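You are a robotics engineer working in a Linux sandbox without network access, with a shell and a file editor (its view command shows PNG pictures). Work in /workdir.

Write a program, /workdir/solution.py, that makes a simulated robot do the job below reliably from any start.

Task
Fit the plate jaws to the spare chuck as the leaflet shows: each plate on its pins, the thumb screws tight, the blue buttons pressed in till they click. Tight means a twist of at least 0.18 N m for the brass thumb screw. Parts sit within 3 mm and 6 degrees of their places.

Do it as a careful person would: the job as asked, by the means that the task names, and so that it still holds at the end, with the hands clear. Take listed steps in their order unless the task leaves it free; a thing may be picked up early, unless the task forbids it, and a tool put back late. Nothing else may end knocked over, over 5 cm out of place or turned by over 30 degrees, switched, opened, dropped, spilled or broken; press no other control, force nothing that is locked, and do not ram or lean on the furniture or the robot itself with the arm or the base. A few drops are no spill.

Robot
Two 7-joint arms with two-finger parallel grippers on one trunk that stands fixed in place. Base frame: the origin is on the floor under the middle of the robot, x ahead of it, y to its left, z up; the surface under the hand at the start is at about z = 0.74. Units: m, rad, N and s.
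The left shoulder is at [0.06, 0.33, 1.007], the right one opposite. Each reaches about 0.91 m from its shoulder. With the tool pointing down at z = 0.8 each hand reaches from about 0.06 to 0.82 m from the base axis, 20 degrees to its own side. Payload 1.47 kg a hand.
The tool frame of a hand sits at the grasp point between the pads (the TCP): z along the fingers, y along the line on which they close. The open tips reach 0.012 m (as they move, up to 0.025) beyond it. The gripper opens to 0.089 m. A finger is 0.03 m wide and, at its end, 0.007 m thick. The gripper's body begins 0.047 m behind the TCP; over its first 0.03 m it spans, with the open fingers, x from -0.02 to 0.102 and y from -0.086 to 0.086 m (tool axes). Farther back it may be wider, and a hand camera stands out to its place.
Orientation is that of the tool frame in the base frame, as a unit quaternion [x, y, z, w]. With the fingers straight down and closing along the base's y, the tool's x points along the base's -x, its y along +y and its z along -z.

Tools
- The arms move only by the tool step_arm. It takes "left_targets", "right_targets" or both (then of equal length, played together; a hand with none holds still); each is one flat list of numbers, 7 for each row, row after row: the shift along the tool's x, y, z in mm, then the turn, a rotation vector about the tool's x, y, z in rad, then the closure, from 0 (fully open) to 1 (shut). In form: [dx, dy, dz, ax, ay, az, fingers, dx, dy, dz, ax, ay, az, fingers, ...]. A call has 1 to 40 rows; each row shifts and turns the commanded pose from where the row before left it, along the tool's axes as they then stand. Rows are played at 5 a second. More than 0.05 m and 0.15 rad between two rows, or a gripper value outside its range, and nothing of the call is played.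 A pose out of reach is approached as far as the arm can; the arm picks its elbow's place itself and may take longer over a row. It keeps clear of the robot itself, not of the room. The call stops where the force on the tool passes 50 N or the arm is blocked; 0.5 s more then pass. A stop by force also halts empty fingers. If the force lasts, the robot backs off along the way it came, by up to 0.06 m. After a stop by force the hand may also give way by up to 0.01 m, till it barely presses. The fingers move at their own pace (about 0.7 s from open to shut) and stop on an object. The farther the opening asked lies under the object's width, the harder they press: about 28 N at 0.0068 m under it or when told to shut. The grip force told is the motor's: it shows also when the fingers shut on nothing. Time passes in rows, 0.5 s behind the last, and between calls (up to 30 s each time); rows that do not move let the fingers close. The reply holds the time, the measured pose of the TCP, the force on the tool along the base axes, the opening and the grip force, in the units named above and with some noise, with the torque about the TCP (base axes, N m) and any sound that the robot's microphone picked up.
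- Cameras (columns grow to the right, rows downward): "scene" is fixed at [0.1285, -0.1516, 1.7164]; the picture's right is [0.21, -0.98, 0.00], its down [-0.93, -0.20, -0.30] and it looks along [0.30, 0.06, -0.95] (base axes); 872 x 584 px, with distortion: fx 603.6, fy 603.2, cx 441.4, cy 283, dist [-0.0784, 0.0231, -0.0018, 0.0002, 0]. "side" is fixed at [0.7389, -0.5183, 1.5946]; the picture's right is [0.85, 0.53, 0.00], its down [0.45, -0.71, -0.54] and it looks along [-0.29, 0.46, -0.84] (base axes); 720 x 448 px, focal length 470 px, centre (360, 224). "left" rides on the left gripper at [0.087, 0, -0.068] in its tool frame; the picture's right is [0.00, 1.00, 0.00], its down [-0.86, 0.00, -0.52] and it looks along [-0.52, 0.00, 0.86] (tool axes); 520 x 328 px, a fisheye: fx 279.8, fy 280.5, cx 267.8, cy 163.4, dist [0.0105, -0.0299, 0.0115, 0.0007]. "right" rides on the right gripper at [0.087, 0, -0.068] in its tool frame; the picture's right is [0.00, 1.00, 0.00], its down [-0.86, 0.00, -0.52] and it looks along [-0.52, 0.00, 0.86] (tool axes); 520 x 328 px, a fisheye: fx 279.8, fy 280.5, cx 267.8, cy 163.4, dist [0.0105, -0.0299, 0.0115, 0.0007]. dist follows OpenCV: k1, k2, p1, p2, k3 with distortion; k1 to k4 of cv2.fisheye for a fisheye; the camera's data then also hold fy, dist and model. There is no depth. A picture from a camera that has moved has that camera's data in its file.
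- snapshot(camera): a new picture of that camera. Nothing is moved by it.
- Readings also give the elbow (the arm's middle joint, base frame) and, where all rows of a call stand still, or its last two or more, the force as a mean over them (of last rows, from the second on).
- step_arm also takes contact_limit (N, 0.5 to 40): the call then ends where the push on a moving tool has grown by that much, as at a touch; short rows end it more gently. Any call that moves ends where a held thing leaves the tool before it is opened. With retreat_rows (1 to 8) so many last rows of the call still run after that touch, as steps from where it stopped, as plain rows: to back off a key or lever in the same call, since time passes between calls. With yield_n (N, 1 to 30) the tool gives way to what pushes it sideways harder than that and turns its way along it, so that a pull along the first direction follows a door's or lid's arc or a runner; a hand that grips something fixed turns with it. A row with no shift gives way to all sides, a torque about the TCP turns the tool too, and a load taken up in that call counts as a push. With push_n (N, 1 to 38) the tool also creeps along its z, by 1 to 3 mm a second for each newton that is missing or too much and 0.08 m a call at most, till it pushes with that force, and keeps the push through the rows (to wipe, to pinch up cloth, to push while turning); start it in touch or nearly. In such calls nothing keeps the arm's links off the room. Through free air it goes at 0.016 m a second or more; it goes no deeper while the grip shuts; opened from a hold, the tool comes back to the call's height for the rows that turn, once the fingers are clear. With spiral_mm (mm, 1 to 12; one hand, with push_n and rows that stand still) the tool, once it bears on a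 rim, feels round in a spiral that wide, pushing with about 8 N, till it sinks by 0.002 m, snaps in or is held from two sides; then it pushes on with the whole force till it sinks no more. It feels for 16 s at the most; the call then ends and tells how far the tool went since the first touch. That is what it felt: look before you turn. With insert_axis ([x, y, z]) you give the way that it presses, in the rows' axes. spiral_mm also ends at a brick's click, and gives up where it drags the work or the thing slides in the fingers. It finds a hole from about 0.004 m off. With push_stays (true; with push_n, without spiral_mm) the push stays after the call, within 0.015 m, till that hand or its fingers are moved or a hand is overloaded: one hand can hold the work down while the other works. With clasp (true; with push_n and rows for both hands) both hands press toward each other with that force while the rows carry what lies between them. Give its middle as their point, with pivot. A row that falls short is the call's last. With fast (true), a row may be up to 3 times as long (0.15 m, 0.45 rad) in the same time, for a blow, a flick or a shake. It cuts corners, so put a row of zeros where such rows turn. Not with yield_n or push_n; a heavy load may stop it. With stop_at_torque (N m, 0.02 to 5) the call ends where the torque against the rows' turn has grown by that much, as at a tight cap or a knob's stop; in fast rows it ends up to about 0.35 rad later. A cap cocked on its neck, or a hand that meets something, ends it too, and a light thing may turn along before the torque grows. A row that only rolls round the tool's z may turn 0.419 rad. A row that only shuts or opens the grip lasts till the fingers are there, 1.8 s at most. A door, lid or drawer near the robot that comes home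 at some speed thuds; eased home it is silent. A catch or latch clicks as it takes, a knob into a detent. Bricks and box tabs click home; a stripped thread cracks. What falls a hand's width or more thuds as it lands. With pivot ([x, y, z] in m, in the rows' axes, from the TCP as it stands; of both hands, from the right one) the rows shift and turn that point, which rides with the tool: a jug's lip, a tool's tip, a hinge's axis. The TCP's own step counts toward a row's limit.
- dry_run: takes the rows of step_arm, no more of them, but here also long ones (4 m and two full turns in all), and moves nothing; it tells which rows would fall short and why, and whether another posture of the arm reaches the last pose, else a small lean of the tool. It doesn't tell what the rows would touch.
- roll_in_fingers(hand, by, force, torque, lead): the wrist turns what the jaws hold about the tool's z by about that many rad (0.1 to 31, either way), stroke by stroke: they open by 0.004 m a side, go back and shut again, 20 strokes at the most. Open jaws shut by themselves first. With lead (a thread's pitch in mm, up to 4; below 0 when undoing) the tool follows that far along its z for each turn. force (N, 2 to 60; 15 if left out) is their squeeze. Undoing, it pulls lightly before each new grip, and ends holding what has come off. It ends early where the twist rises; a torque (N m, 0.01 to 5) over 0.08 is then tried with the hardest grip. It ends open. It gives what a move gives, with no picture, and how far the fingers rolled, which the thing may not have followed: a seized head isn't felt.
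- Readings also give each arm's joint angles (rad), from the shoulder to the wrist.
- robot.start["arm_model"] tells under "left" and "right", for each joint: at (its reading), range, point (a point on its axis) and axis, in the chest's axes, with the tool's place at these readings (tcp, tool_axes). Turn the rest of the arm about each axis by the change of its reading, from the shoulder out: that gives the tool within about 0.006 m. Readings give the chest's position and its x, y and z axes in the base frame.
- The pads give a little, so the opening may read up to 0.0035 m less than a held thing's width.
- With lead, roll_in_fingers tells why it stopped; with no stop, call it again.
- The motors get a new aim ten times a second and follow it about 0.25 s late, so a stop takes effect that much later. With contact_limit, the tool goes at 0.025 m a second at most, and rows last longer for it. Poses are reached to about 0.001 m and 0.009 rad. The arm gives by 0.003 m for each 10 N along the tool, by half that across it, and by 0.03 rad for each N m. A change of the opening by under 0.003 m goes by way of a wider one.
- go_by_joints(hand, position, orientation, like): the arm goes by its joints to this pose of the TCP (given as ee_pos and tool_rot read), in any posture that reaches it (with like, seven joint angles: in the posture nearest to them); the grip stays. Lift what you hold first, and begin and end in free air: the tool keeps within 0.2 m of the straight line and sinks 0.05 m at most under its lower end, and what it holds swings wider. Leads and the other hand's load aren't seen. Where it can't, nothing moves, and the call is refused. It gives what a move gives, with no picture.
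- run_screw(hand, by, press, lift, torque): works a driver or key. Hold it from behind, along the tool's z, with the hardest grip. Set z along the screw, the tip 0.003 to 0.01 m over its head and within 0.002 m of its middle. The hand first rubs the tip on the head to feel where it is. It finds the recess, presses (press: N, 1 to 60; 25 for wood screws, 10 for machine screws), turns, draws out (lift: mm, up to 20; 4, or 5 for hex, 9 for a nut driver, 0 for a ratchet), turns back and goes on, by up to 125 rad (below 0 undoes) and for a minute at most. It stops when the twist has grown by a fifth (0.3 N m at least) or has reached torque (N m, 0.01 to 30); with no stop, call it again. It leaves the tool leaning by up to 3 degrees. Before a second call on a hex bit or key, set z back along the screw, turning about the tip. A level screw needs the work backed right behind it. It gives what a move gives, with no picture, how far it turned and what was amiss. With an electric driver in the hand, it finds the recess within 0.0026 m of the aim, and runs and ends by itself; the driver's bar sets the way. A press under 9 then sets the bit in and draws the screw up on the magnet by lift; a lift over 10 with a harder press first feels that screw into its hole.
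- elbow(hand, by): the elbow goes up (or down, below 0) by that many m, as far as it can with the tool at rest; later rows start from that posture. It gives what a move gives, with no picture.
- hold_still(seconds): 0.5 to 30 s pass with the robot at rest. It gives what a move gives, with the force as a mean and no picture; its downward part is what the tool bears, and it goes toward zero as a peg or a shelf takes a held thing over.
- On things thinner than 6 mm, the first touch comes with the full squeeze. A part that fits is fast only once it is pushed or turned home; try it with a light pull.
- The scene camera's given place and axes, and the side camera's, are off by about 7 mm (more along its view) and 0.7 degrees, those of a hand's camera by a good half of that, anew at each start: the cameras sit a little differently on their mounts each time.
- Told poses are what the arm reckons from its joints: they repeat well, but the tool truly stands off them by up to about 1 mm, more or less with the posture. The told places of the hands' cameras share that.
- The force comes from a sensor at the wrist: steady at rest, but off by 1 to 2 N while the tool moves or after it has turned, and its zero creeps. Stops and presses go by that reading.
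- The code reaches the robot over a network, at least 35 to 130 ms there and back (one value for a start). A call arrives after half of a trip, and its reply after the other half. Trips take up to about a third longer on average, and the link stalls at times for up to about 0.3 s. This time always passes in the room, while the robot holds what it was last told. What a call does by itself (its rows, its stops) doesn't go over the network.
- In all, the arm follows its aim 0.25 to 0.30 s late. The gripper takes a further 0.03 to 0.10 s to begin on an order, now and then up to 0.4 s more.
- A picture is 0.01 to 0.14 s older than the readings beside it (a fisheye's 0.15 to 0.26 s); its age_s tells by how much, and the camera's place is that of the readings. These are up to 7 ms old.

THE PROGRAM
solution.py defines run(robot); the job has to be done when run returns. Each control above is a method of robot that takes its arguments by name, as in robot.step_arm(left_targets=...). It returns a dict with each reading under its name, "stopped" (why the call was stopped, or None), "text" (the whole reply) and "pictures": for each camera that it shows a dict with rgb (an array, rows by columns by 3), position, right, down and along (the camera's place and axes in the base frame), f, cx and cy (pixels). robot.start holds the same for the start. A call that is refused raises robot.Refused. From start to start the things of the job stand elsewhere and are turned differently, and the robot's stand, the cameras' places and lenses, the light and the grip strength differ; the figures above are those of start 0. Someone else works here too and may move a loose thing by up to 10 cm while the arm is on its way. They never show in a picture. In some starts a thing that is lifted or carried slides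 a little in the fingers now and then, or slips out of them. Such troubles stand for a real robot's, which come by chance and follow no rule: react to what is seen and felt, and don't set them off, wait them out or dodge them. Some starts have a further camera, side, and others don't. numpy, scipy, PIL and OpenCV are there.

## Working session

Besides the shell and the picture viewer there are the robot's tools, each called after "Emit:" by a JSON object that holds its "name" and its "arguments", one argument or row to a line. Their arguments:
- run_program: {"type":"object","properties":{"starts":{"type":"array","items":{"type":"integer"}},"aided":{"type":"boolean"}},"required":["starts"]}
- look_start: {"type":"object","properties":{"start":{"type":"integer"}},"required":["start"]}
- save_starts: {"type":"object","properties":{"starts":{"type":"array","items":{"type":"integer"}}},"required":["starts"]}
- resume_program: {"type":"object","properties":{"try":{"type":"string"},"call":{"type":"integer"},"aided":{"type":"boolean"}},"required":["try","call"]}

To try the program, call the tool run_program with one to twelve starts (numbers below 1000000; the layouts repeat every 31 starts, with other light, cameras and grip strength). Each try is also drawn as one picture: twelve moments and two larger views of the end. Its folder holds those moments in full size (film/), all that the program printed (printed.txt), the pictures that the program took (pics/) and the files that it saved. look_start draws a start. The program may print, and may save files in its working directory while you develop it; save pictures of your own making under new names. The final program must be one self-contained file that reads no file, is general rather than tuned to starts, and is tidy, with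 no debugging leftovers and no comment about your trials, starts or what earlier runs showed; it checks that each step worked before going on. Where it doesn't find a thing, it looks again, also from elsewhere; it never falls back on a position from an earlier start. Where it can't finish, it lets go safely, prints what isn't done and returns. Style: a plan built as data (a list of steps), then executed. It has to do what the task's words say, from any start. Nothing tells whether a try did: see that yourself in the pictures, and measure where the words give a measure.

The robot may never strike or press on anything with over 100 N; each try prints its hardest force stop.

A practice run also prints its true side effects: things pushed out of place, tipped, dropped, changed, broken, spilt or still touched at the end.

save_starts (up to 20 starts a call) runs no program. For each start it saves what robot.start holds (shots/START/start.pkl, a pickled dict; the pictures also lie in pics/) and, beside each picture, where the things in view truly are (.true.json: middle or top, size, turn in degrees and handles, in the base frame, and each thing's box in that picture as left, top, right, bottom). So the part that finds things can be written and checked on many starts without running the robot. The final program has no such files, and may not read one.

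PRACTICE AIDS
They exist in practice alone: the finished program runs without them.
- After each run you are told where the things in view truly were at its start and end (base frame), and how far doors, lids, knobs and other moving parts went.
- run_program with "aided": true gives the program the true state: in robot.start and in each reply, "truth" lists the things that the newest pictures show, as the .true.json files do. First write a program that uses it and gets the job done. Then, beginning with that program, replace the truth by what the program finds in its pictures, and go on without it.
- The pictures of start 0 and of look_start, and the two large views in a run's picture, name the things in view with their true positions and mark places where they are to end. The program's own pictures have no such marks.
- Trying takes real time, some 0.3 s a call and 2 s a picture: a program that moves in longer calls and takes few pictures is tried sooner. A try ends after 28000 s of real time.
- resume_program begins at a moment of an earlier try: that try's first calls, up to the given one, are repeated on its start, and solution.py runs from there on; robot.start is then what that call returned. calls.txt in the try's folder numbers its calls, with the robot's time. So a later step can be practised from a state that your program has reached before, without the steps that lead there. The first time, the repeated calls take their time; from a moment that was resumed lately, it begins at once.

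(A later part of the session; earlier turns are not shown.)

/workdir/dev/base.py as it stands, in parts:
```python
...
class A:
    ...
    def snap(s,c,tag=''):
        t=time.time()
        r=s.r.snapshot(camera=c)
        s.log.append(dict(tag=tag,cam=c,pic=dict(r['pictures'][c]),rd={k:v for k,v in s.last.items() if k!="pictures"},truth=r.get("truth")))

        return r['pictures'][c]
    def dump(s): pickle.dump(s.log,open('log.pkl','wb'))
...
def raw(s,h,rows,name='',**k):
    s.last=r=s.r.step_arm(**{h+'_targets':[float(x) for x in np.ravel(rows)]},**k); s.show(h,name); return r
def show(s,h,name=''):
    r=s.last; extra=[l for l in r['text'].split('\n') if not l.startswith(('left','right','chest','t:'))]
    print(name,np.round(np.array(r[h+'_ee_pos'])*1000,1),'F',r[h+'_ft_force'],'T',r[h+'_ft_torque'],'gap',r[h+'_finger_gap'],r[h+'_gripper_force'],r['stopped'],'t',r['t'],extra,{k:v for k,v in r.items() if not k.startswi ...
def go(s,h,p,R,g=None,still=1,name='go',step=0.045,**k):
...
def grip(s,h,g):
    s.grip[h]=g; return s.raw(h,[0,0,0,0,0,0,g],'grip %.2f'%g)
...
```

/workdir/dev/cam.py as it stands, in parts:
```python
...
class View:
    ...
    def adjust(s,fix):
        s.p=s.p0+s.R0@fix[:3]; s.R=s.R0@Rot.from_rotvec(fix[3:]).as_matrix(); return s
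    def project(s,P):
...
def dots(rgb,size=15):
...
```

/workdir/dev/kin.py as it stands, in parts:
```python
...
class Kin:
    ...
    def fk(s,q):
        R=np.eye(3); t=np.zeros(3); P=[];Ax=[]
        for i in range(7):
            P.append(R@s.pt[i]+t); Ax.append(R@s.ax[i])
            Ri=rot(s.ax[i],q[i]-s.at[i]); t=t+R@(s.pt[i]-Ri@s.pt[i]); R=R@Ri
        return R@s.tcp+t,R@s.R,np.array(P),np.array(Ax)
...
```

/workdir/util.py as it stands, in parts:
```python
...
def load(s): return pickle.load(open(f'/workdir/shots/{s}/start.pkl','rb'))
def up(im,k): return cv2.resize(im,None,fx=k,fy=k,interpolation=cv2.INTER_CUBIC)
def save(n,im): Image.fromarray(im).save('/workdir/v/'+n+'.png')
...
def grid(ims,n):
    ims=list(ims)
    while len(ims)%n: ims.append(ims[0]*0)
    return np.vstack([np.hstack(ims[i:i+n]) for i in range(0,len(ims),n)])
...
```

Emit:
{"name": "run_program", "arguments": {
  "starts": [0]
}}

```text
start 0: the program ran to its end; ended at 91 s after 70 calls; force stops 0; side effects: none; picture: runs/007_start0/film.png
truly, at the start (base frame, m): aluminium jaw plate middle [0.423, 0.123, 0.765], turned -90.0 degrees; aluminium jaw plate middle [0.571, 0.123, 0.765], turned -90.0 degrees; aluminium jaw plate middle [0.423, 0.03, 0.765], turned -90.0 degrees; aluminium jaw plate middle [0.571, 0.03, 0.765], turned -90.0 degrees; brass thumb screw middle [0.633, -0.307, 0.769], turned 20.0 degrees; brass thumb screw middle [0.533, -0.419, 0.757], turned -9.0 degrees; brass thumb screw middle [0.629, -0.217, 0.761], turned 10.0 degrees; brass thumb screw middle [0.391, -0.1, 0.769], turned 16.0 degrees; blue rubber button middle [0.396, -0.418, 0.753], turned -109.0 degrees; blue rubber button middle [0.326, -0.124, 0.749], turned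 -88.0 degrees; blue rubber button middle [0.474, -0.394, 0.765], turned 41.0 degrees; blue rubber button middle [0.327, -0.351, 0.749], turned 83.0 degrees; blue rubber button middle [0.581, -0.223, 0.765], turned 161.0 degrees; blue rubber button middle [0.619, -0.166, 0.765], turned 134.0 degrees; blue rubber button middle [0.323, -0.248, 0.753], turned -6.0 degrees; blue rubber button middle [0.327, -0.202, 0.749], turned 87.0 degrees
truly, at the end (base frame, m): aluminium jaw plate middle [0.407, -0.113, 0.779], turned 113.0 degrees; aluminium jaw plate middle [0.58, -0.115, 0.757], turned 176.0 degrees; aluminium jaw plate middle [0.422, 0.032, 0.765], turned -91.0 degrees; aluminium jaw plate middle [0.487, -0.054, 0.82], turned 97.0 degrees; brass thumb screw middle [0.633, -0.307, 0.769], turned 20.0 degrees; brass thumb screw middle [0.533, -0.419, 0.757], turned -9.0 degrees; brass thumb screw middle [0.629, -0.217, 0.761], turned 11.0 degrees; brass thumb screw middle [0.379, -0.092, 0.761], turned 36.0 degrees; blue rubber button middle [0.396, -0.418, 0.753], turned -109.0 degrees; blue rubber button middle [0.326, -0.124, 0.749], turned -88.0 degrees; blue rubber button middle [0.474, -0.394, 0.765], turned 41.0 degrees; blue rubber button middle [0.327, -0.351, 0.749], turned 83.0 degrees; blue rubber button middle [0.581, -0.223, 0.765], turned 161.0 degrees; blue rubber button middle [0.619, -0.166, 0.765], turned 134.0 degrees; blue rubber button middle [0.323, -0.248, 0.753], turned -6.0 degrees; blue rubber button middle [0.327, -0.202, 0.749], turned 87.0 degrees
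 the row's line, as far along as the tool got t 66.7 ["stopped in row 6 (left hand): the force on the tool changed by as much as was asked; the commanded pose now lies on the row's line, as far along as the tool got"] {'stopped in row 6 (left hand)': "the force on the tool changed by as much as was asked; the commanded pose now lies on the row's line, as far along as the tool got"}
still [ 417.7 -115.4  842.5] F [-0.1, 0.2, 0.4] T [0.04, 0.0, 0.01] gap 0.0548 28.0 None t 67.7 [] {}
grip 0.25 [ 417.7 -115.4  842.5] F [0.3, 0.1, 0.2] T [-0.01, 0.04, 0.01] gap 0.0664 0.0 None t 68.7 [] {}
go [ 417.9 -114.9  880. ] [ 418.2 -114.   880.6] F [0.2, 0.0, 0.4] T [0.01, 0.03, -0.01] gap 0.0664 0.0 None t 69.7 [] {}
go [571.  122.6 850. ] [571.1 122.  849.7] F [0.0, -0.1, 0.2] T [0.01, 0.0, -0.01] gap 0.0733 0.0 None t 73.0 [] {}
go [571.  122.6 783.4] [571.2 122.5 783.4] F [-0.1, 0.0, 0.1] T [-0.01, -0.02, 0.0] gap 0.0733 0.0 None t 74.6 [] {}
grip 1.00 [571.3 122.5 783.4] F [-0.3, -0.1, 0.1] T [0.03, -0.04, 0.01] gap 0.0548 28.4 None t 76.2 [] {}
go [571.  122.6 860. ] [571.2 123.  859.8] F [-0.1, -0.1, -1.5] T [0.02, -0.01, 0.0] gap 0.0548 27.8 None t 77.5 [] {}
go [ 552.9 -114.9  860. ] [ 552.1 -115.8  858.7] F [0.1, -0.3, -1.2] T [0.04, 0.01, 0.0] gap 0.0548 28.1 None t 80.8 [] {}
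go [ 552.9 -114.9  847. ] [ 553.7 -114.   847.9] F [0.1, 0.0, -1.3] T [0.0, 0.01, 0.0] gap 0.0548 28.1 None t 82.0 [] {}
go [ 552.9 -114.9  832. ] [ 552.9 -115.   842.4] F [0.2, -0.2, 0.0] T [0.04, 0.04, 0.01] gap 0.0548 27.8 stopped in row 7 (left hand): the force on the tool changed by as much as was asked; the commanded pose now lies on the row's line, as far along as the tool got t 84.0 ["stopped in row 7 (left hand): the force on the tool changed by as much as was asked; the commanded pose now lies on the row's line, as far along as the tool got"] {'stopped in row 7 (left hand)': "the force on the tool changed by as much as was asked; the commanded pose now lies on the row's line, as far along as the tool got"}
still [ 552.6 -114.1  842.4] F [-0.3, -0.5, 0.1] T [0.04, 0.0, 0.01] gap 0.0548 27.3 None t 85.0 [] {}
grip 0.25 [ 552.6 -114.1  842.3] F [-0.1, -0.1, 0.3] T [0.02, -0.01, 0.0] gap 0.0664 0.0 None t 86.1 ['heard: thud'] {'heard': 'thud'}
go [ 552.9 -114.9  880. ] [ 552.6 -115.1  880.4] F [0.0, 0.1, 0.0] T [-0.02, 0.0, 0.0] gap 0.0664 0.1 None t 87.2 [] {}
go [ 350.  350. 1000.] [ 352.3  350.8 1000. ] F [-0.3, 0.0, -0.1] T [0.0, -0.06, 0.01] gap 0.0664 0.0 None t 90.6 [] {}
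```

```bash
cd /workdir; cut -c1-230 $(ls -d runs/* | tail -1)/printed.txt | head -40
```

```text
jgo right [ 0.35 -0.42  1.  ] [-0.3  -0.6   0.    2.48  0.    1.26 -1.87] 0.0000 -> [-0.267, -0.6, -0.028, 2.485, -0.017, 1.257, -1.848] err [ 0.   0.2 -0.4] None t 2.3 real 2.3
jgo left [0.423 0.03  0.92 ] [0.69 0.06 0.   2.12 0.   0.97 0.69] 0.0000 -> [0.56, 0.058, 0.133, 2.114, -0.009, 0.974, 0.696] err [-0.3 -0.4  0.4] None t 6.7 real 3.5
go [423.   29.6 830. ] [423.7  29.8 829.5] F [-0.4, 0.1, 0.4] T [-0.01, -0.08, 0.01] gap 0.0729 0.0 None t 8.1 [] {}
zero [423.7  29.8 829.8] F [-0.4, 0.1, 0.2] T [-0.01, -0.07, 0.01] gap 0.0729 0.1 None t 8.9 [] {}
zero [423.7  29.8 829.8] F [-0.9, 0.0, 0.2] T [0.01, -0.14, 0.01] gap 0.0729 0.1 None t 9.7 [] {}
+0.3 [423.7  29.8 829.8] F [-0.6, 0.2, 0.2] T [-0.02, -0.1, 0.01] gap 0.0729 0.0 None t 10.5 [] {}
+0.3 [424.7  29.9 829.8] F [-0.5, 0.1, 0.2] T [-0.01, -0.08, 0.01] gap 0.0729 0.0 None t 11.3 [] {}
+0.3 [424.6  29.9 829.7] F [-1.0, 0.1, 0.2] T [-0.01, -0.15, 0.0] gap 0.0729 0.1 None t 12.1 [] {}
go [423.   29.6 830. ] [422.4  29.8 829.6] F [-0.5, 0.0, 0.1] T [0.01, -0.09, 0.02] gap 0.0729 0.0 None t 13.1 [] {}
go [423.   29.6 830. ] [423.7  30.1 831. ] F [-0.8, 0.4, 0.1] T [-0.05, -0.13, 0.01] gap 0.0729 0.1 None t 14.1 [] {}
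go [423.   29.6 850. ] [422.5  29.1 849.6] F [-0.8, 0.0, -0.1] T [0.01, -0.13, 0.0] gap 0.0729 0.0 None t 15.1 [] {}
go [423.   29.6 783.4] [423.1  29.2 782.8] F [-0.9, 0.2, 0.4] T [-0.02, -0.14, 0.02] gap 0.0729 0.0 None t 16.9 [] {}
grip 1.00 [423.1  29.2 783. ] F [-0.5, -0.2, 0.4] T [0.04, -0.1, 0.01] gap 0.0548 27.6 None t 18.6 [] {}
go [423.   29.6 860. ] [422.8  29.8 860.5] F [-0.6, 0.1, 0.3] T [0.01, -0.1, 0.01] gap 0.0 20.9 stopped in row 4 (left hand): the held thing left the tool; the commanded pose is now the measured one t 20.6 ['heard: thud', 'stopped
go [ 485.4 -182.4  860. ] [ 484.7 -182.3  859.5] F [-0.4, 0.2, -0.1] T [-0.01, -0.08, 0.02] gap 0.0 20.6 None t 22.5 [] {}
go [ 485.4 -182.4  847. ] [ 486.1 -182.5  847.9] F [-1.0, -0.1, 0.4] T [0.04, -0.15, 0.01] gap 0.0 21.0 None t 23.7 [] {}
go [ 485.4 -182.4  832. ] [ 486.2 -182.3  836.4] F [-0.1, 0.4, 0.7] T [0.0, 0.04, 0.01] gap 0.0 21.3 stopped in row 9 (left hand): the force on the tool changed by as much as was asked; the commanded pose now lies on the row's lin
still [ 486.2 -182.4  836.5] F [-0.2, 0.3, 0.4] T [-0.01, -0.01, 0.01] gap 0.0 21.1 None t 27.2 [] {}
grip 0.25 [ 486.  -182.7  837.5] F [0.5, -0.5, 1.8] T [0.03, -0.04, -0.03] gap 0.0668 0.4 None t 28.6 [] {}
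go [ 485.4 -182.4  880. ] [ 485.4 -181.8  878.6] F [-0.1, 0.3, -0.5] T [-0.04, -0.02, 0.0] gap 0.0668 0.2 None t 29.8 [] {}
go [571.   29.6 850. ] [570.6  29.8 851.2] F [0.0, 0.0, 0.1] T [0.0, -0.01, 0.0] gap 0.0729 0.1 None t 31.9 [] {}
go [571.   29.6 783.4] [570.9  29.4 783.5] F [0.0, -0.3, -0.1] T [0.04, 0.01, 0.0] gap 0.0729 0.1 None t 33.5 [] {}
grip 1.00 [570.9  29.4 783.5] F [-0.1, 0.0, 0.1] T [0.01, -0.02, 0.0] gap 0.0548 28.0 None t 35.1 [] {}
go [571.   29.6 860. ] [571.5  29.9 859.8] F [0.1, -0.1, -1.2] T [0.0, 0.0, -0.01] gap 0.0548 27.6 None t 36.5 [] {}
go [528.2  -8.9 860. ] [528.3  -8.6 860. ] F [0.2, 0.0, -1.8] T [0.0, 0.04, -0.02] gap 0.0548 27.9 None t 39.7 [] {}
go [485.4 -47.4 860. ] [485.3 -47.7 859.6] F [1.0, 0.0, -1.5] T [0.01, 0.17, -0.01] gap 0.0548 27.7 None t 42.9 [] {}
go [485.4 -47.4 847. ] [485.4 -48.  847.8] F [0.8, 0.0, -1.1] T [-0.01, 0.14, -0.02] gap 0.0548 28.0 None t 44.1 [] {}
go [485.4 -47.4 832. ] [485.4 -47.3 842.2] F [-0.1, 0.1, 0.0] T [-0.01, -0.02, 0.01] gap 0.0548 28.0 stopped in row 6 (left hand): the force on the tool changed by as much as was asked; the commanded pose now lies on the row's lin
still [485.4 -47.3 842.2] F [0.4, 0.0, 0.0] T [0.01, 0.03, 0.01] gap 0.0548 27.7 None t 47.0 [] {}
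grip 0.25 [485.3 -47.4 842.2] F [0.1, 0.0, 0.1] T [0.01, 0.01, 0.0] gap 0.0664 0.1 None t 48.1 [] {}
go [485.4 -47.4 880. ] [485.6 -47.5 880. ] F [0.1, 0.2, -0.2] T [-0.02, 0.0, 0.01] gap 0.0664 0.1 None t 49.1 [] {}
go [485.4 -47.4 880. ] [485.5 -47.1 880.1] F [-0.6, 0.3, 0.2] T [-0.04, -0.11, 0.01] gap 0.0664 0.1 None t 52.4 [] {}
go [423.  122.6 850. ] [423.2 122.3 849.7] F [-0.6, 0.0, 0.1] T [0.01, -0.11, 0.03] gap 0.0733 0.2 None t 55.6 [] {}
go [423.  122.6 783.4] [423.  122.7 783.6] F [-0.6, 0.3, 0.0] T [-0.03, -0.11, 0.02] gap 0.0733 0.1 None t 57.2 [] {}
grip 1.00 [423.  122.8 783.9] F [-0.6, 0.2, 0.4] T [0.01, -0.08, 0.02] gap 0.0548 28.2 None t 58.9 [] {}
go [423.  122.6 860. ] [422.  121.6 860.2] F [-0.6, 0.2, -1.2] T [-0.03, -0.1, 0.02] gap 0.0548 27.9 None t 60.3 [] {}
go [ 417.9 -114.9  860. ] [ 419.6 -113.8  859.4] F [-0.6, 0.1, -1.2] T [-0.01, -0.1, 0.01] gap 0.0548 27.7 None t 63.6 [] {}
go [ 417.9 -114.9  847. ] [ 417.5 -115.4  846.8] F [-0.9, -0.2, -0.7] T [0.0, -0.13, 0.02] gap 0.0548 27.6 None t 64.8 [] {}
go [ 417.9 -114.9  832. ] [ 417.7 -115.3  842.5] F [0.0, 0.0, 0.5] T [0.06, 0.02, 0.01] gap 0.0548 27.5 stopped in row 6 (left hand): the force on the tool changed by as much as was asked; the commanded pose now lies on the row's 
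still [ 417.7 -115.4  842.5] F [-0.1, 0.2, 0.4] T [0.04, 0.0, 0.01] gap 0.0548 28.0 None t 67.7 [] {}
```

```bash
cd /workdir; python3 -c "
from util import *
L=pickle.load(open('runs/007_start0/log.pkl','rb'))
save('a',grid([up(L[i]['pic']['rgb'],1.6) for i in (5,6,7,10)],2))
"; sed -n '25,42p' runs/007_start0/calls.txt | tr '\n' ';'
```

```text
25 31.9 s step_arm;26 33.5 s step_arm;27 35.1 s step_arm;28 36.5 s step_arm;29 36.5 s snapshot;30 39.7 s step_arm;31 42.9 s step_arm;32 44.1 s step_arm;33 44.2 s snapshot;34 46.0 s step_arm;35 47.0 s step_arm;36 47.1 s snapshot;37 48.1 s step_arm;38 49.1 s step_arm;39 49.1 s snapshot;40 52.4 s step_arm;41 55.6 s step_arm;42 57.2 s step_arm;
```

View /workdir/v/a.png

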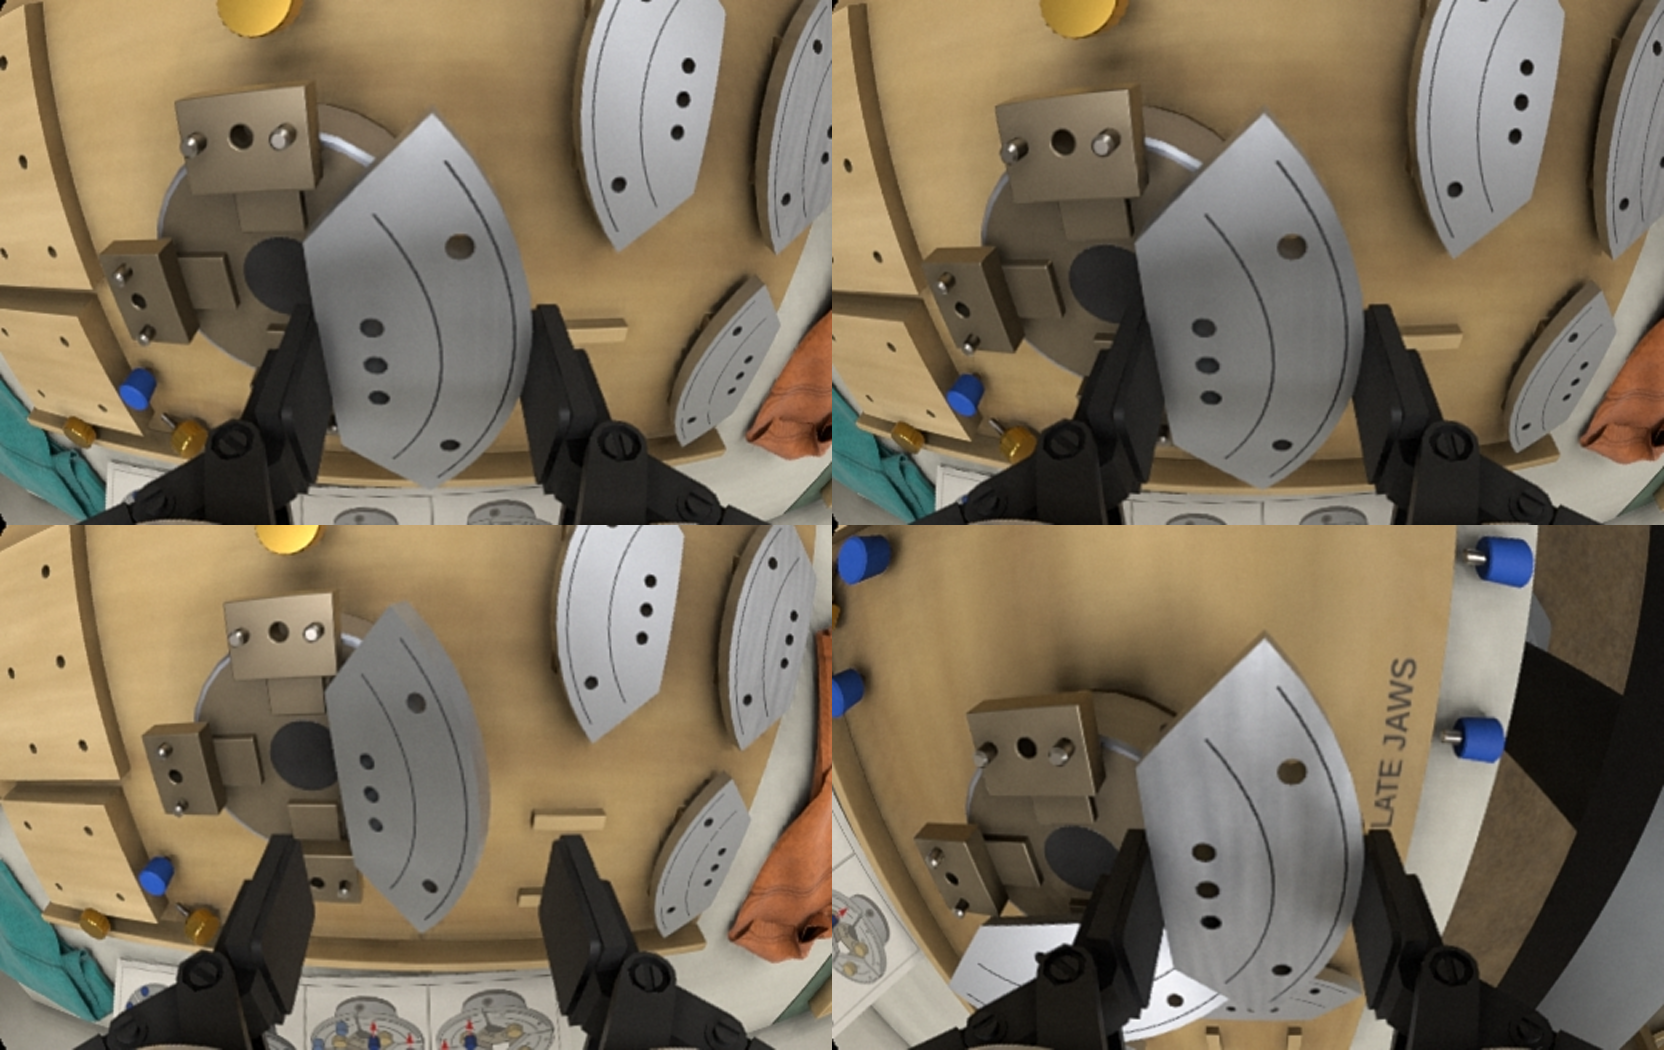

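```bash
cd /workdir; python3 - <<'E'
import re
s=open('dev/base.py').read()
s=s.replace("""r['stopped'],'t',r['t'],extra,{k:v for k,v in r.items() if not k.startswith(('left','right','chest')) and k not in('t','text','stopped','truth','pictures')})""","""'t',r['t'],extra)""")
open('dev/base.py','w').write(s)
E
cat > dev/e5.py <<'E'
def run(robot):
    print(list(robot.start))
    robot.start=robot.hold_still(seconds=0.5)
    a=A(robot); h='left'; a.grip[h]=1; a.show(h)
    r=a.raw(h,[0,0,0,0,0,0,1]*2,'spiral',push_n=10,spiral_mm=3); print({k:v for k,v in r.items() if not k.startswith(('left','right','chest','text','pictures'))}, r['left_tool_rot'])
    a.snap(h)
    a.raw(h,[0,0,0,0,0,0,1]*3,'push',push_n=15)
    a.snap(h)
    a.gr(h,0.25); a.raw(h,[0,0,-30,0,0,0,0.25],'up'); a.snap(h)
    a.dump()
E
cat dev/kin.py dev/base.py dev/e5.py > solution.py
```

```text
(no output)
```

Emit:
{"name": "resume_program", "arguments": {
  "try": "007_start0",
  "call": 33
}}

```text
start 0: the program ran to its end; ended at 67 s after 8 calls; force stops 0; side effects: none; picture: runs/008_start0/film.png
truly, at the start (base frame, m): aluminium jaw plate middle [0.423, 0.123, 0.765], turned -90.0 degrees; aluminium jaw plate middle [0.571, 0.123, 0.765], turned -90.0 degrees; aluminium jaw plate middle [0.423, 0.03, 0.765], turned -90.0 degrees; aluminium jaw plate middle [0.571, 0.03, 0.765], turned -90.0 degrees; brass thumb screw middle [0.633, -0.307, 0.769], turned 20.0 degrees; brass thumb screw middle [0.533, -0.419, 0.757], turned -9.0 degrees; brass thumb screw middle [0.629, -0.217, 0.761], turned 10.0 degrees; brass thumb screw middle [0.391, -0.1, 0.769], turned 16.0 degrees; blue rubber button middle [0.396, -0.418, 0.753], turned -109.0 degrees; blue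 rubber button middle [0.326, -0.124, 0.749], turned -88.0 degrees; blue rubber button middle [0.474, -0.394, 0.765], turned 41.0 degrees; blue rubber button middle [0.327, -0.351, 0.749], turned 83.0 degrees; blue rubber button middle [0.581, -0.223, 0.765], turned 161.0 degrees; blue rubber button middle [0.619, -0.166, 0.765], turned 134.0 degrees; blue rubber button middle [0.323, -0.248, 0.753], turned -6.0 degrees; blue rubber button middle [0.327, -0.202, 0.749], turned 87.0 degrees
truly, at the end (base frame, m): aluminium jaw plate middle [0.423, 0.123, 0.765], turned -90.0 degrees; aluminium jaw plate middle [0.571, 0.123, 0.765], turned -90.0 degrees; aluminium jaw plate middle [0.422, 0.032, 0.765], turned -91.0 degrees; aluminium jaw plate middle [0.484, -0.054, 0.822], turned 92.0 degrees; brass thumb screw middle [0.633, -0.307, 0.769], turned 20.0 degrees; brass thumb screw middle [0.533, -0.419, 0.757], turned -9.0 degrees; brass thumb screw middle [0.629, -0.217, 0.761], turned 11.0 degrees; brass thumb screw middle [0.391, -0.1, 0.769], turned 16.0 degrees; blue rubber button middle [0.396, -0.418, 0.753], turned -109.0 degrees; blue rubber button middle [0.326, -0.124, 0.749], turned -88.0 degrees; blue rubber button middle [0.474, -0.394, 0.765], turned 41.0 degrees; blue rubber button middle [0.327, -0.351, 0.749], turned 83.0 degrees; blue rubber button middle [0.581, -0.223, 0.765], turned 161.0 degrees; blue rubber button middle [0.619, -0.166, 0.765], turned 134.0 degrees; blue rubber button middle [0.323, -0.248, 0.753], turned -6.0 degrees; blue rubber button middle [0.327, -0.202, 0.749], turned 87.0 degrees
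['stopped', 'text', 't', 'left_ee_pos', 'left_tool_rot', 'left_ft_force', 'left_ft_torque', 'left_finger_gap', 'left_gripper_force', 'left_joint angles', 'left_elbow', 'right_ee_pos', 'right_tool_rot', 'right_ft_force', 'right_ft_torque', 'right_finger_gap', 'right_gripper_force', 'right_joint angles', 'right_elbow', 'chest position', 'chest axes', 'taken', 'pictures', 'arm_model']
 [485.5 -47.9 847.7] F [0.7, 0.0, -1.7] T [-0.02, 0.12, -0.02] gap 0.0548 28.1 t 45.3 []
spiral [485.4 -50.9 842. ] F [2.4, -0.4, 5.2] T [0.05, 0.06, -0.04] gap 0.0548 28.0 t 62.9 ['the left tool went since the first touch: [-0.0008, -0.003, -0.0002]']
{'stopped': None, 't': 62.9, 'the left tool went since the first touch': [-0.0008, -0.003, -0.0002]} [0.012, 1.0, 0.0, 0.0]
push [485.4 -51.2 841.6] F [-0.4, 1.4, 13.2] T [0.17, 0.19, -0.02] gap 0.0548 27.5 t 64.2 []
grip 0.25 [485.4 -51.2 841.2] F [0.8, 0.1, -0.2] T [-0.01, 0.13, -0.02] gap 0.0664 0.0 t 66.1 []
up [484.4 -50.6 864.9] F [0.8, -0.1, 0.1] T [0.02, 0.12, -0.02] gap 0.0664 0.0 t 67.1 []
```

```bash
cd /workdir; cat >> dev/cam.py <<'E'
from scipy.ndimage import map_coordinates
ANG=np.linspace(0,2*np.pi,24,endpoint=False); RING=np.c_[np.cos(ANG),np.sin(ANG)]
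def rim(view,gray,c,R=np.eye(3),r=0.0032,reach=0.0016):
    c=np.array(c,float); dirs=RING@R[:,:2].T
    for it in range(3):
        rr=r+np.linspace(-reach,reach,33)
        uv=view.project(c+dirs[:,None]*rr[None,:,None])
        g=map_coordinates(gray,[uv[...,1],uv[...,0]],order=1,mode='nearest')
        d=np.gradient(g,axis=1); d=cv2.GaussianBlur(d,(0,0),1.5,sigmaY=0.01)
        k=d.argmax(1); w=np.clip(d-0.5*d.max(1,keepdims=True),0,None)*(np.abs(np.arange(33)-k[:,None])<9)
        e=(w*rr).sum(1)/(w.sum(1)+1e-9); M=np.c_[RING,np.ones(24)]; ww=np.ones(24)
        for _ in range(4):
            s=np.linalg.lstsq(M*ww[:,None],e*ww,rcond=None)[0]; res=M@s-e; ww=1/np.sqrt(1+(res/0.00015)**2)
        c=c+R[:,:2]@s[:2]
    return c,s[2],np.median(np.abs(res))
E
cat > /tmp/c.py <<'E'
import sys; sys.path[:0]=['dev','.']
from util import *; from cam import *
from scipy.optimize import least_squares
np.set_printoptions(precision=2,suppress=True,linewidth=170)
fix=np.load('dev/fix0.npy'); C=np.array([0.4854,-0.1149,0])
L=pickle.load(open('runs/005_start0/log.pkl','rb'))[:11]+pickle.load(open('runs/004_start0/log.pkl','rb'))[:14]
P=[[x,y,.765] for x in (.3855,.4375,.4895) for y in (-.3539,-.3019,-.2499)]; P.pop(6)
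P+=[[x,y,.774] for x in (.5455,.6035) for y in (-.3347,-.2648)]
P+=[C+[0.054*np.cos(a),0.054*np.sin(a),0.812] for a in np.arange(4)*np.pi/2]
PH=np.array([[-13,13.5],[0,13.5],[13,13.5],[-36,-7.5],[36,-7.5]])/1000
P+=[[x+h[0],y+h[1],.7704] for x in (.423,.571) for y in (.0296,.1226) for h in PH]
P=np.array(P); V=[View(l['pic'],fix) for l in L]
obs=[];rad=[]
for k,v in enumerate(V):
    g=v.rgb.astype(np.float32).mean(2); D=dots(v.rgb,19)
    for i,p in enumerate(P):
        uv=v.project(p); d=np.linalg.norm(D[:,:2]-uv,axis=1)
        ray=p-v.p; dist=np.linalg.norm(ray)
        if d.min()>2.5 or dist>0.26 or -ray[2]/dist<0.6: continue
        c,r,q=rim(v,g,p)
        if q<0.00015: obs.append((k,i,*v.project(c))); rad.append((i,r,q))
obs=np.array(obs); rad=np.array(rad); n=len(P)
def res(x):
    Q=x[6:6+3*n].reshape(-1,3); T=x[6+3*n:].reshape(-1,3); r=[]
    for k,v in enumerate(V):
        o=obs[obs[:,0]==k]; r.append((v.adjust(x[:6]).project(Q[o[:,1].astype(int)]+T[k])-o[:,2:]).ravel())
    return np.concatenate(r+[(Q-P).ravel()*10,T.ravel()*400])
s=least_squares(res,np.r_[fix,P.ravel(),np.zeros(3*len(V))],x_scale=0.001)
print(len(obs),np.median(abs(s.fun[:2*len(obs)])),s.x[:3]*1000,np.degrees(s.x[3:6]))
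Q=s.x[6:6+3*n].reshape(-1,3); c=Q[12:16].mean(0); print(c*1000)
for i in range(n): print(i,(Q[i]-c*[1,1,0])*1000,(rad[:,0]==i).sum(),'d=%.2f'%(2000*np.median(rad[rad[:,0]==i,1])),end='\n' if i%3==2 else ' | ')
print(); print((s.x[6+3*n:].reshape(-1,3)*1000).T)
E
python3 /tmp/c.py 2>&1 | grep -v Warn
```

```text
  return _methods._mean(a, axis=axis, dtype=dtype,
  ret = ret.dtype.type(ret / rcount)
184 0.054216316383872254 [-2.48  3.23  4.22] [ 0.2  -0.78  0.38]
[ 485.32 -114.8   811.73]
0 [ -99.69 -239.21  764.57] 4 d=7.30 | 1 [ -99.67 -187.16  764.38] 6 d=7.21 | 2 [ -99.77 -135.17  764.38] 5 d=7.28
3 [ -47.57 -239.08  764.69] 4 d=7.32 | 4 [ -47.58 -187.09  764.48] 6 d=7.32 | 5 [ -47.7  -135.17  764.47] 7 d=7.41
6 [   4.44 -187.08  764.69] 6 d=7.34 | 7 [   4.32 -135.06  764.63] 8 d=7.16 | 8 [  60.38 -220.    773.88] 6 d=7.26
9 [  60.29 -150.04  773.75] 9 d=7.21 | 10 [ 118.39 -219.96  773.96] 4 d=7.36 | 11 [ 118.35 -150.12  773.93] 5 d=7.21
12 [ 54.01   0.03 811.76] 13 d=6.37 | 13 [ -0.06  53.95 811.66] 13 d=6.47 | 14 [-53.99  -0.08 811.72] 14 d=6.59
15 [  0.04 -53.89 811.8 ] 13 d=6.71 | 16 [-75.13 157.75 769.98] 6 d=5.66 | 17 [-62.14 157.73 770.01] 7 d=6.14
18 [-49.15 157.77 770.04] 7 d=5.74 | 19 [-98.06 136.73 769.95] 5 d=6.15 | 20 [-26.17 136.81 770.06] 8 d=6.13
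21 [-75.34 250.66 770.14] 3 d=5.86 | 22 [-62.38 250.59 770.21] 3 d=6.23 | 23 [-49.4  250.61 770.14] 2 d=5.72
24 [-98.33 229.56 770.25] 3 d=6.35 | 25 [-26.36 229.63 770.26] 2 d=6.19 | 26 [ 72.78 157.97 770.26] 2 d=5.65
27 [ 85.71 157.94 770.25] 2 d=6.12 | 28 [ 98.7  158.06 770.2 ] 2 d=5.81 | 29 [ 49.79 136.95 770.07] 6 d=6.08
30 [121.72 137.06 770.43] 1 d=6.21 | 31 [ 72.25 250.86 770.29] 1 d=5.80 | 32 [ 85.68 250.9  770.4 ] 0 d=nan
33 [ 98.68 250.9  770.4 ] 0 d=nan | 34 [ 49.42 229.79 770.34] 1 d=6.24 | 35 [121.68 229.9  770.4 ] 0 d=nan

[[-0.   -0.02 -0.11  0.11 -0.01 -0.03  0.58 -0.23 -0.15 -0.09  0.    0.1  -0.15  0.24 -0.25 -0.09 -0.25 -0.06  0.21  0.17  0.19 -0.05 -0.2  -0.04  0.13]
 [-0.42 -0.28 -0.09  0.03  0.15  0.29  0.37  0.13 -0.24  0.37 -0.    0.31  0.45  0.4   0.32 -0.87 -0.21 -0.28  0.21  0.17 -0.01 -0.41 -0.06 -0.37  0.04]
 [ 0.17 -0.28  0.13 -0.18  0.03  0.19  0.52  0.26  0.06  0.23  0.    0.15  0.03  0.09 -0.43 -0.85 -0.36 -0.05  0.2   0.07  0.18  0.29 -0.12 -0.05 -0.27]]
```

```bash
cd /workdir; cat > /tmp/d.py <<'E'
import sys; sys.path[:0]=['dev','.']
from util import *; from cam import *
from scipy.optimize import least_squares
np.set_printoptions(precision=2,suppress=True,linewidth=170)
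C=np.array([0.4853,-0.1148,0])
L=pickle.load(open('runs/007_start0/log.pkl','rb'))[:-1]+pickle.load(open('runs/008_start0/log.pkl','rb'))
P=[[x,y,.7645] for x in (-.0996,-.0476,.0044) for y in (-.2391,-.1871,-.1351)]; P.pop(6)
P+=[[x,y,.7739] for x in (.0604,.1184) for y in (-.22,-.15)]
P+=[[0.054*np.cos(a),0.054*np.sin(a),0.8117] for a in np.arange(4)*np.pi/2]
P=np.array(P)+C; rad=np.r_[[.00365]*12,[.00325]*4]
V=[View(l['pic']) for l in L]; fix=np.zeros(6); G=[v.rgb.astype(np.float32).mean(2) for v in V]
for tol in (12,5,3):
    obs=[]
    for k,v in enumerate(V):
        D=dots(v.rgb,19); v.adjust(fix)
        for i,p in enumerate(P):
            d=np.linalg.norm(D[:,:2]-v.project(p),axis=1)
            if d.min()>tol: continue
            c,r,q=rim(v,G[k],v.hit(D[d.argmin(),:2],p[2]),r=rad[i])
            if q<0.0002 and abs(r-rad[i])<0.0005: obs.append((k,i,*v.project(c)))
    obs=np.array(obs)
    def res(x):
        T=x[9:].reshape(-1,3); r=[]
        for k,v in enumerate(V):
            o=obs[obs[:,0]==k]; r.append((v.adjust(x[:6]).project(P[o[:,1].astype(int)]+T[k]+x[6:9])-o[:,2:]).ravel())
        return np.concatenate(r+[T.ravel()*400,x[6:9]*100])
    s=least_squares(res,np.r_[fix,np.zeros(3+3*len(V))],x_scale=0.001,loss='soft_l1',f_scale=0.3); fix=s.x[:6]
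    print(len(obs),np.median(abs(s.fun[:2*len(obs)])),s.x[:3]*1000,np.degrees(s.x[3:6]),s.x[6:9]*1000)
T=s.x[9:].reshape(-1,3)+s.x[6:9]; np.save('dev/fix0L.npy',fix)
PH=np.array([[-13,13.5,0],[0,13.5,0],[13,13.5,0],[-36,-7.5,0],[36,-7.5,0]])/1000; pr=[.0029,.0031,.0029,.0031,.0031]
for k in (3,4,5,8,9,10,13,14,16,17):
    v=V[k].adjust(fix); r=L[k]['rd']; Q=Rot.from_quat(r['left_tool_rot']).as_matrix(); t=np.array(r['left_ee_pos'])
    R0=Q@np.diag([1,-1,-1.]); c0=t+Q@[0,0,0.0134]; o=[]
    for it in range(2):
        o=[]
        for h,rr in zip(PH,pr):
            c,a,q=rim(v,G[k],c0+R0@h,R0,rr,0.002); o.append(v.project(c))
        f=least_squares(lambda x:(v.project(c0+x[:3]+PH@(Rot.from_rotvec(x[3:]).as_matrix()@R0).T)-o).ravel(),np.zeros(6),x_scale=0.001)
        c0=c0+f.x[:3]; R0=Rot.from_rotvec(f.x[3:]).as_matrix()@R0
    print(k,(obs[:,0]==k).sum(),'rms %.2f'%f.fun.std(),'in tool',Q.T@(c0-t)*1000,'mid hole vs chuck',(c0+R0@PH[1]-C-T[k])*1000,'rpy',Rot.from_matrix(R0).as_euler('xyz',degrees=True),'T',T[k]*1000)
E
python3 /tmp/d.py 2>&1 | grep -v Warn
```

```text
61 0.09702819731823809 [ 2.75  4.56 -3.26] [ 0.11 -0.23 -0.26] [-0.1  0.6  0.1]
57 0.0946654572883574 [ 2.02  5.1  -3.04] [ 0.14 -0.17 -0.22] [-0.16  0.86  0.09]
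55 0.07003854255705733 [ 1.35  5.38 -2.89] [ 0.18 -0.11 -0.2 ] [-0.26  1.17  0.04]
3 7 rms 0.76 in tool [ 1.04  0.42 10.57] mid hole vs chuck [  1.51 -55.27 868.06] rpy [ 0.35 -5.41  0.71] T [-0.55  1.26  0.05]
4 0 rms 0.02 in tool [ 0.31 -0.52 13.29] mid hole vs chuck [ 86.7  157.5  846.39] rpy [-0.35  0.14  0.05] T [-0.26  1.17  0.04]
5 2 rms 0.02 in tool [-0.64  1.62 13.66] mid hole vs chuck [  0.86  53.66 834.28] rpy [  0.1    0.01 179.76] T [-0.16  1.26 -0.12]
8 0 rms 0.03 in tool [ 0.15 -0.9  13.64] mid hole vs chuck [-62.81 249.66 846.46] rpy [-0.29 -0.21 -0.13] T [-0.26  1.17  0.04]
9 0 rms 0.02 in tool [-1.35  0.18 13.26] mid hole vs chuck [-54.22  -0.49 833.41] rpy [ -0.39  -0.21 -90.32] T [-0.26  1.17  0.04]
10 0 rms 0.02 in tool [-1.46 -0.02 13.43] mid hole vs chuck [-53.81  -0.38 828.98] rpy [ -0.21  -0.04 -90.3 ] T [-0.26  1.17  0.04]
13 0 rms 0.02 in tool [ 0.5   0.68 13.25] mid hole vs chuck [ 55.84   0.06 834.64] rpy [ 0.09  0.17 90.16] T [-0.26  1.17  0.04]
14 1 rms 0.03 in tool [ 0.2   1.02 12.95] mid hole vs chuck [ 55.08  -0.46 829.72] rpy [ 0.1   0.01 90.14] T [-0.25  1.33 -0.25]
16 2 rms 0.02 in tool [-0.28  1.41 12.8 ] mid hole vs chuck [  0.38  50.65 829.05] rpy [ -0.35  -0.48 178.56] T [-0.3   1.16  0.06]
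17 3 rms 0.02 in tool [-0.74  1.33 12.89] mid hole vs chuck [  0.66  50.14 828.8 ] rpy [ -0.95  -0.2  179.59] T [ 0.15  1.31 -0.31]
```

```bash
cd /workdir; cat > /tmp/e.py <<'E'
import sys; sys.path[:0]=['dev','.']
from util import *; from cam import *; from kin import *
np.set_printoptions(precision=2,suppress=True,linewidth=170)
L=pickle.load(open('runs/007_start0/log.pkl','rb'))[:-1]+pickle.load(open('runs/008_start0/log.pkl','rb'))
K=Kin(load(0),'left')
M=Rot.from_matrix(np.array([[0,1,0],[-.8566,0,-.516],[-.516,0,.8566]]).T).as_matrix()
for k,l in enumerate(L):
    v=View(l['pic']); r=l['rd']; Q=Rot.from_quat(r['left_tool_rot']).as_matrix(); t=np.array(r['left_ee_pos']); p,R,_,_=K.fk(r['left_joint angles'])
    print(k,Q.T@(v.p-t)*1000,np.degrees(Rot.from_matrix(Q.T@v.R@M.T).as_rotvec()),'fk',(p-t)*1000,l['pic']['age_s'])
for s in range(0,31,5):
  d=load(s)
  for h in ('left','right'):
    v=View(d['pictures'][h]); K=Kin(d,h); print(s,h,K.R.T@(v.p-K.tcp)*1000,np.degrees(Rot.from_matrix(K.R.T@v.R@M.T).as_rotvec()),v.f,v.c,v.dist*100)
E
python3 /tmp/e.py 2>&1 | grep -v Warn
```

```text
0 [ 87.3   -1.26 -67.09] [-0.05 -0.1  -0.06] fk [ 0.41  0.85 -0.63] 0.161
1 [ 87.    -1.19 -67.3 ] [-0.   -0.09 -0.04] fk [ 0.31 -0.05  0.04] 0.157
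2 [ 86.9   -1.23 -67.2 ] [-0.13 -0.1  -0.05] fk [-0.64 -0.02 -0.56] 0.177
3 [ 86.8   -0.81 -67.51] [ 0.02 -0.04 -0.05] fk [ 0.31 -0.46  0.28] 0.162
4 [ 87.03  -1.03 -67.35] [-0.02 -0.05 -0.04] fk [-0.26 -0.74  0.19] 0.161
5 [ 86.21   1.18 -67.  ] [ 0.1  -0.09 -0.09] fk [-0.18  0.11 -0.86] 0.166
6 [ 85.91   0.98 -67.3 ] [ 0.08 -0.07 -0.1 ] fk [ 0.5  -0.15 -0.32] 0.178
7 [ 86.2    0.91 -67.6 ] [-0.01 -0.09 -0.03] fk [ 0.4  -0.3   0.47] 0.162
8 [ 87.17  -1.51 -67.15] [-0.11 -0.12 -0.04] fk [-0.3  -0.15 -0.37] 0.17
9 [ 85.4   -0.38 -67.7 ] [-0.05  0.03 -0.06] fk [ 0.77 -0.11  0.31] 0.158
10 [ 85.4   -0.58 -67.5 ] [-0.02 -0.03 -0.08] fk [-0.04  0.44 -0.22] 0.177
11 [ 85.79  -0.42 -66.96] [ 0.   -0.12  0.03] fk [ 0.62  0.24 -0.31] 0.184
12 [ 86.97  -0.88 -67.37] [-0.05 -0.09  0.06] fk [ 0.57 -0.12  1.13] 0.162
13 [ 87.91   0.15 -67.45] [-0.02 -0.03 -0.04] fk [0.03 0.02 0.53] 0.174
14 [ 87.8    0.55 -67.5 ] [ 0.03 -0.17 -0.04] fk [0.86 0.04 0.73] 0.16
15 [ 87.62   0.53 -67.2 ] [ 0.02 -0.14 -0.02] fk [ 0.29  0.62 -0.34] 0.154
16 [ 86.35   1.13 -67.4 ] [ 0.05 -0.07  0.05] fk [ 0.51 -0.03 -0.04] 0.171
17 [ 85.94   0.95 -67.14] [ 0.09 -0.03 -0.08] fk [-0.24 -0.72 -0.03] 0.167
18 [ 86.18   1.04 -67.47] [ 0.08 -0.01 -0.05] fk [-0.06  0.19 -0.27] 0.176
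0 left [ 86.5    1.45 -67.37] [ 0.04 -0.09 -0.04] [279.8 280.5] [267.8 163.4] [ 1.05 -2.99  1.15  0.07]
0 right [ 86.42  -0.03 -67.9 ] [ 0.05 -0.07 -0.05] [279.8 280.5] [267.8 163.4] [ 1.05 -2.99  1.15  0.07]
5 left [ 85.35  -0.78 -67.49] [-0.09 -0.17 -0.01] [279.8 280.5] [267.8 163.4] [ 1.05 -2.99  1.15  0.07]
5 right [ 87.05  -0.08 -67.96] [-0.1  -0.15 -0.  ] [279.8 280.5] [267.8 163.4] [ 1.05 -2.99  1.15  0.07]
10 left [ 85.79   0.78 -67.31] [ 0.02 -0.09 -0.04] [279.8 280.5] [267.8 163.4] [ 1.05 -2.99  1.15  0.07]
10 right [ 86.53  -0.27 -67.99] [ 0.01 -0.1  -0.05] [279.8 280.5] [267.8 163.4] [ 1.05 -2.99  1.15  0.07]
15 left [ 87.92   0.45 -67.37] [ 0.03 -0.16 -0.02] [279.8 280.5] [267.8 163.4] [ 1.05 -2.99  1.15  0.07]
15 right [ 86.34   0.45 -67.88] [ 0.04 -0.16 -0.02] [279.8 280.5] [267.8 163.4] [ 1.05 -2.99  1.15  0.07]
20 left [ 87.75   0.86 -67.24] [-0.07 -0.07  0.03] [279.8 280.5] [267.8 163.4] [ 1.05 -2.99  1.15  0.07]
20 right [ 86.88   0.3  -67.4 ] [-0.06 -0.06  0.02] [279.8 280.5] [267.8 163.4] [ 1.05 -2.99  1.15  0.07]
25 left [ 87.26  -1.31 -67.05] [-0.02 -0.05 -0.06] [279.8 280.5] [267.8 163.4] [ 1.05 -2.99  1.15  0.07]
25 right [ 86.5    0.5  -68.02] [-0.02 -0.07 -0.05] [279.8 280.5] [267.8 163.4] [ 1.05 -2.99  1.15  0.07]
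30 left [ 87.77   0.64 -66.74] [-0.11 -0.12 -0.07] [279.8 280.5] [267.8 163.4] [ 1.05 -2.99  1.15  0.07]
30 right [ 86.26   0.32 -67.65] [-0.14 -0.09 -0.07] [279.8 280.5] [267.8 163.4] [ 1.05 -2.99  1.15  0.07]
```

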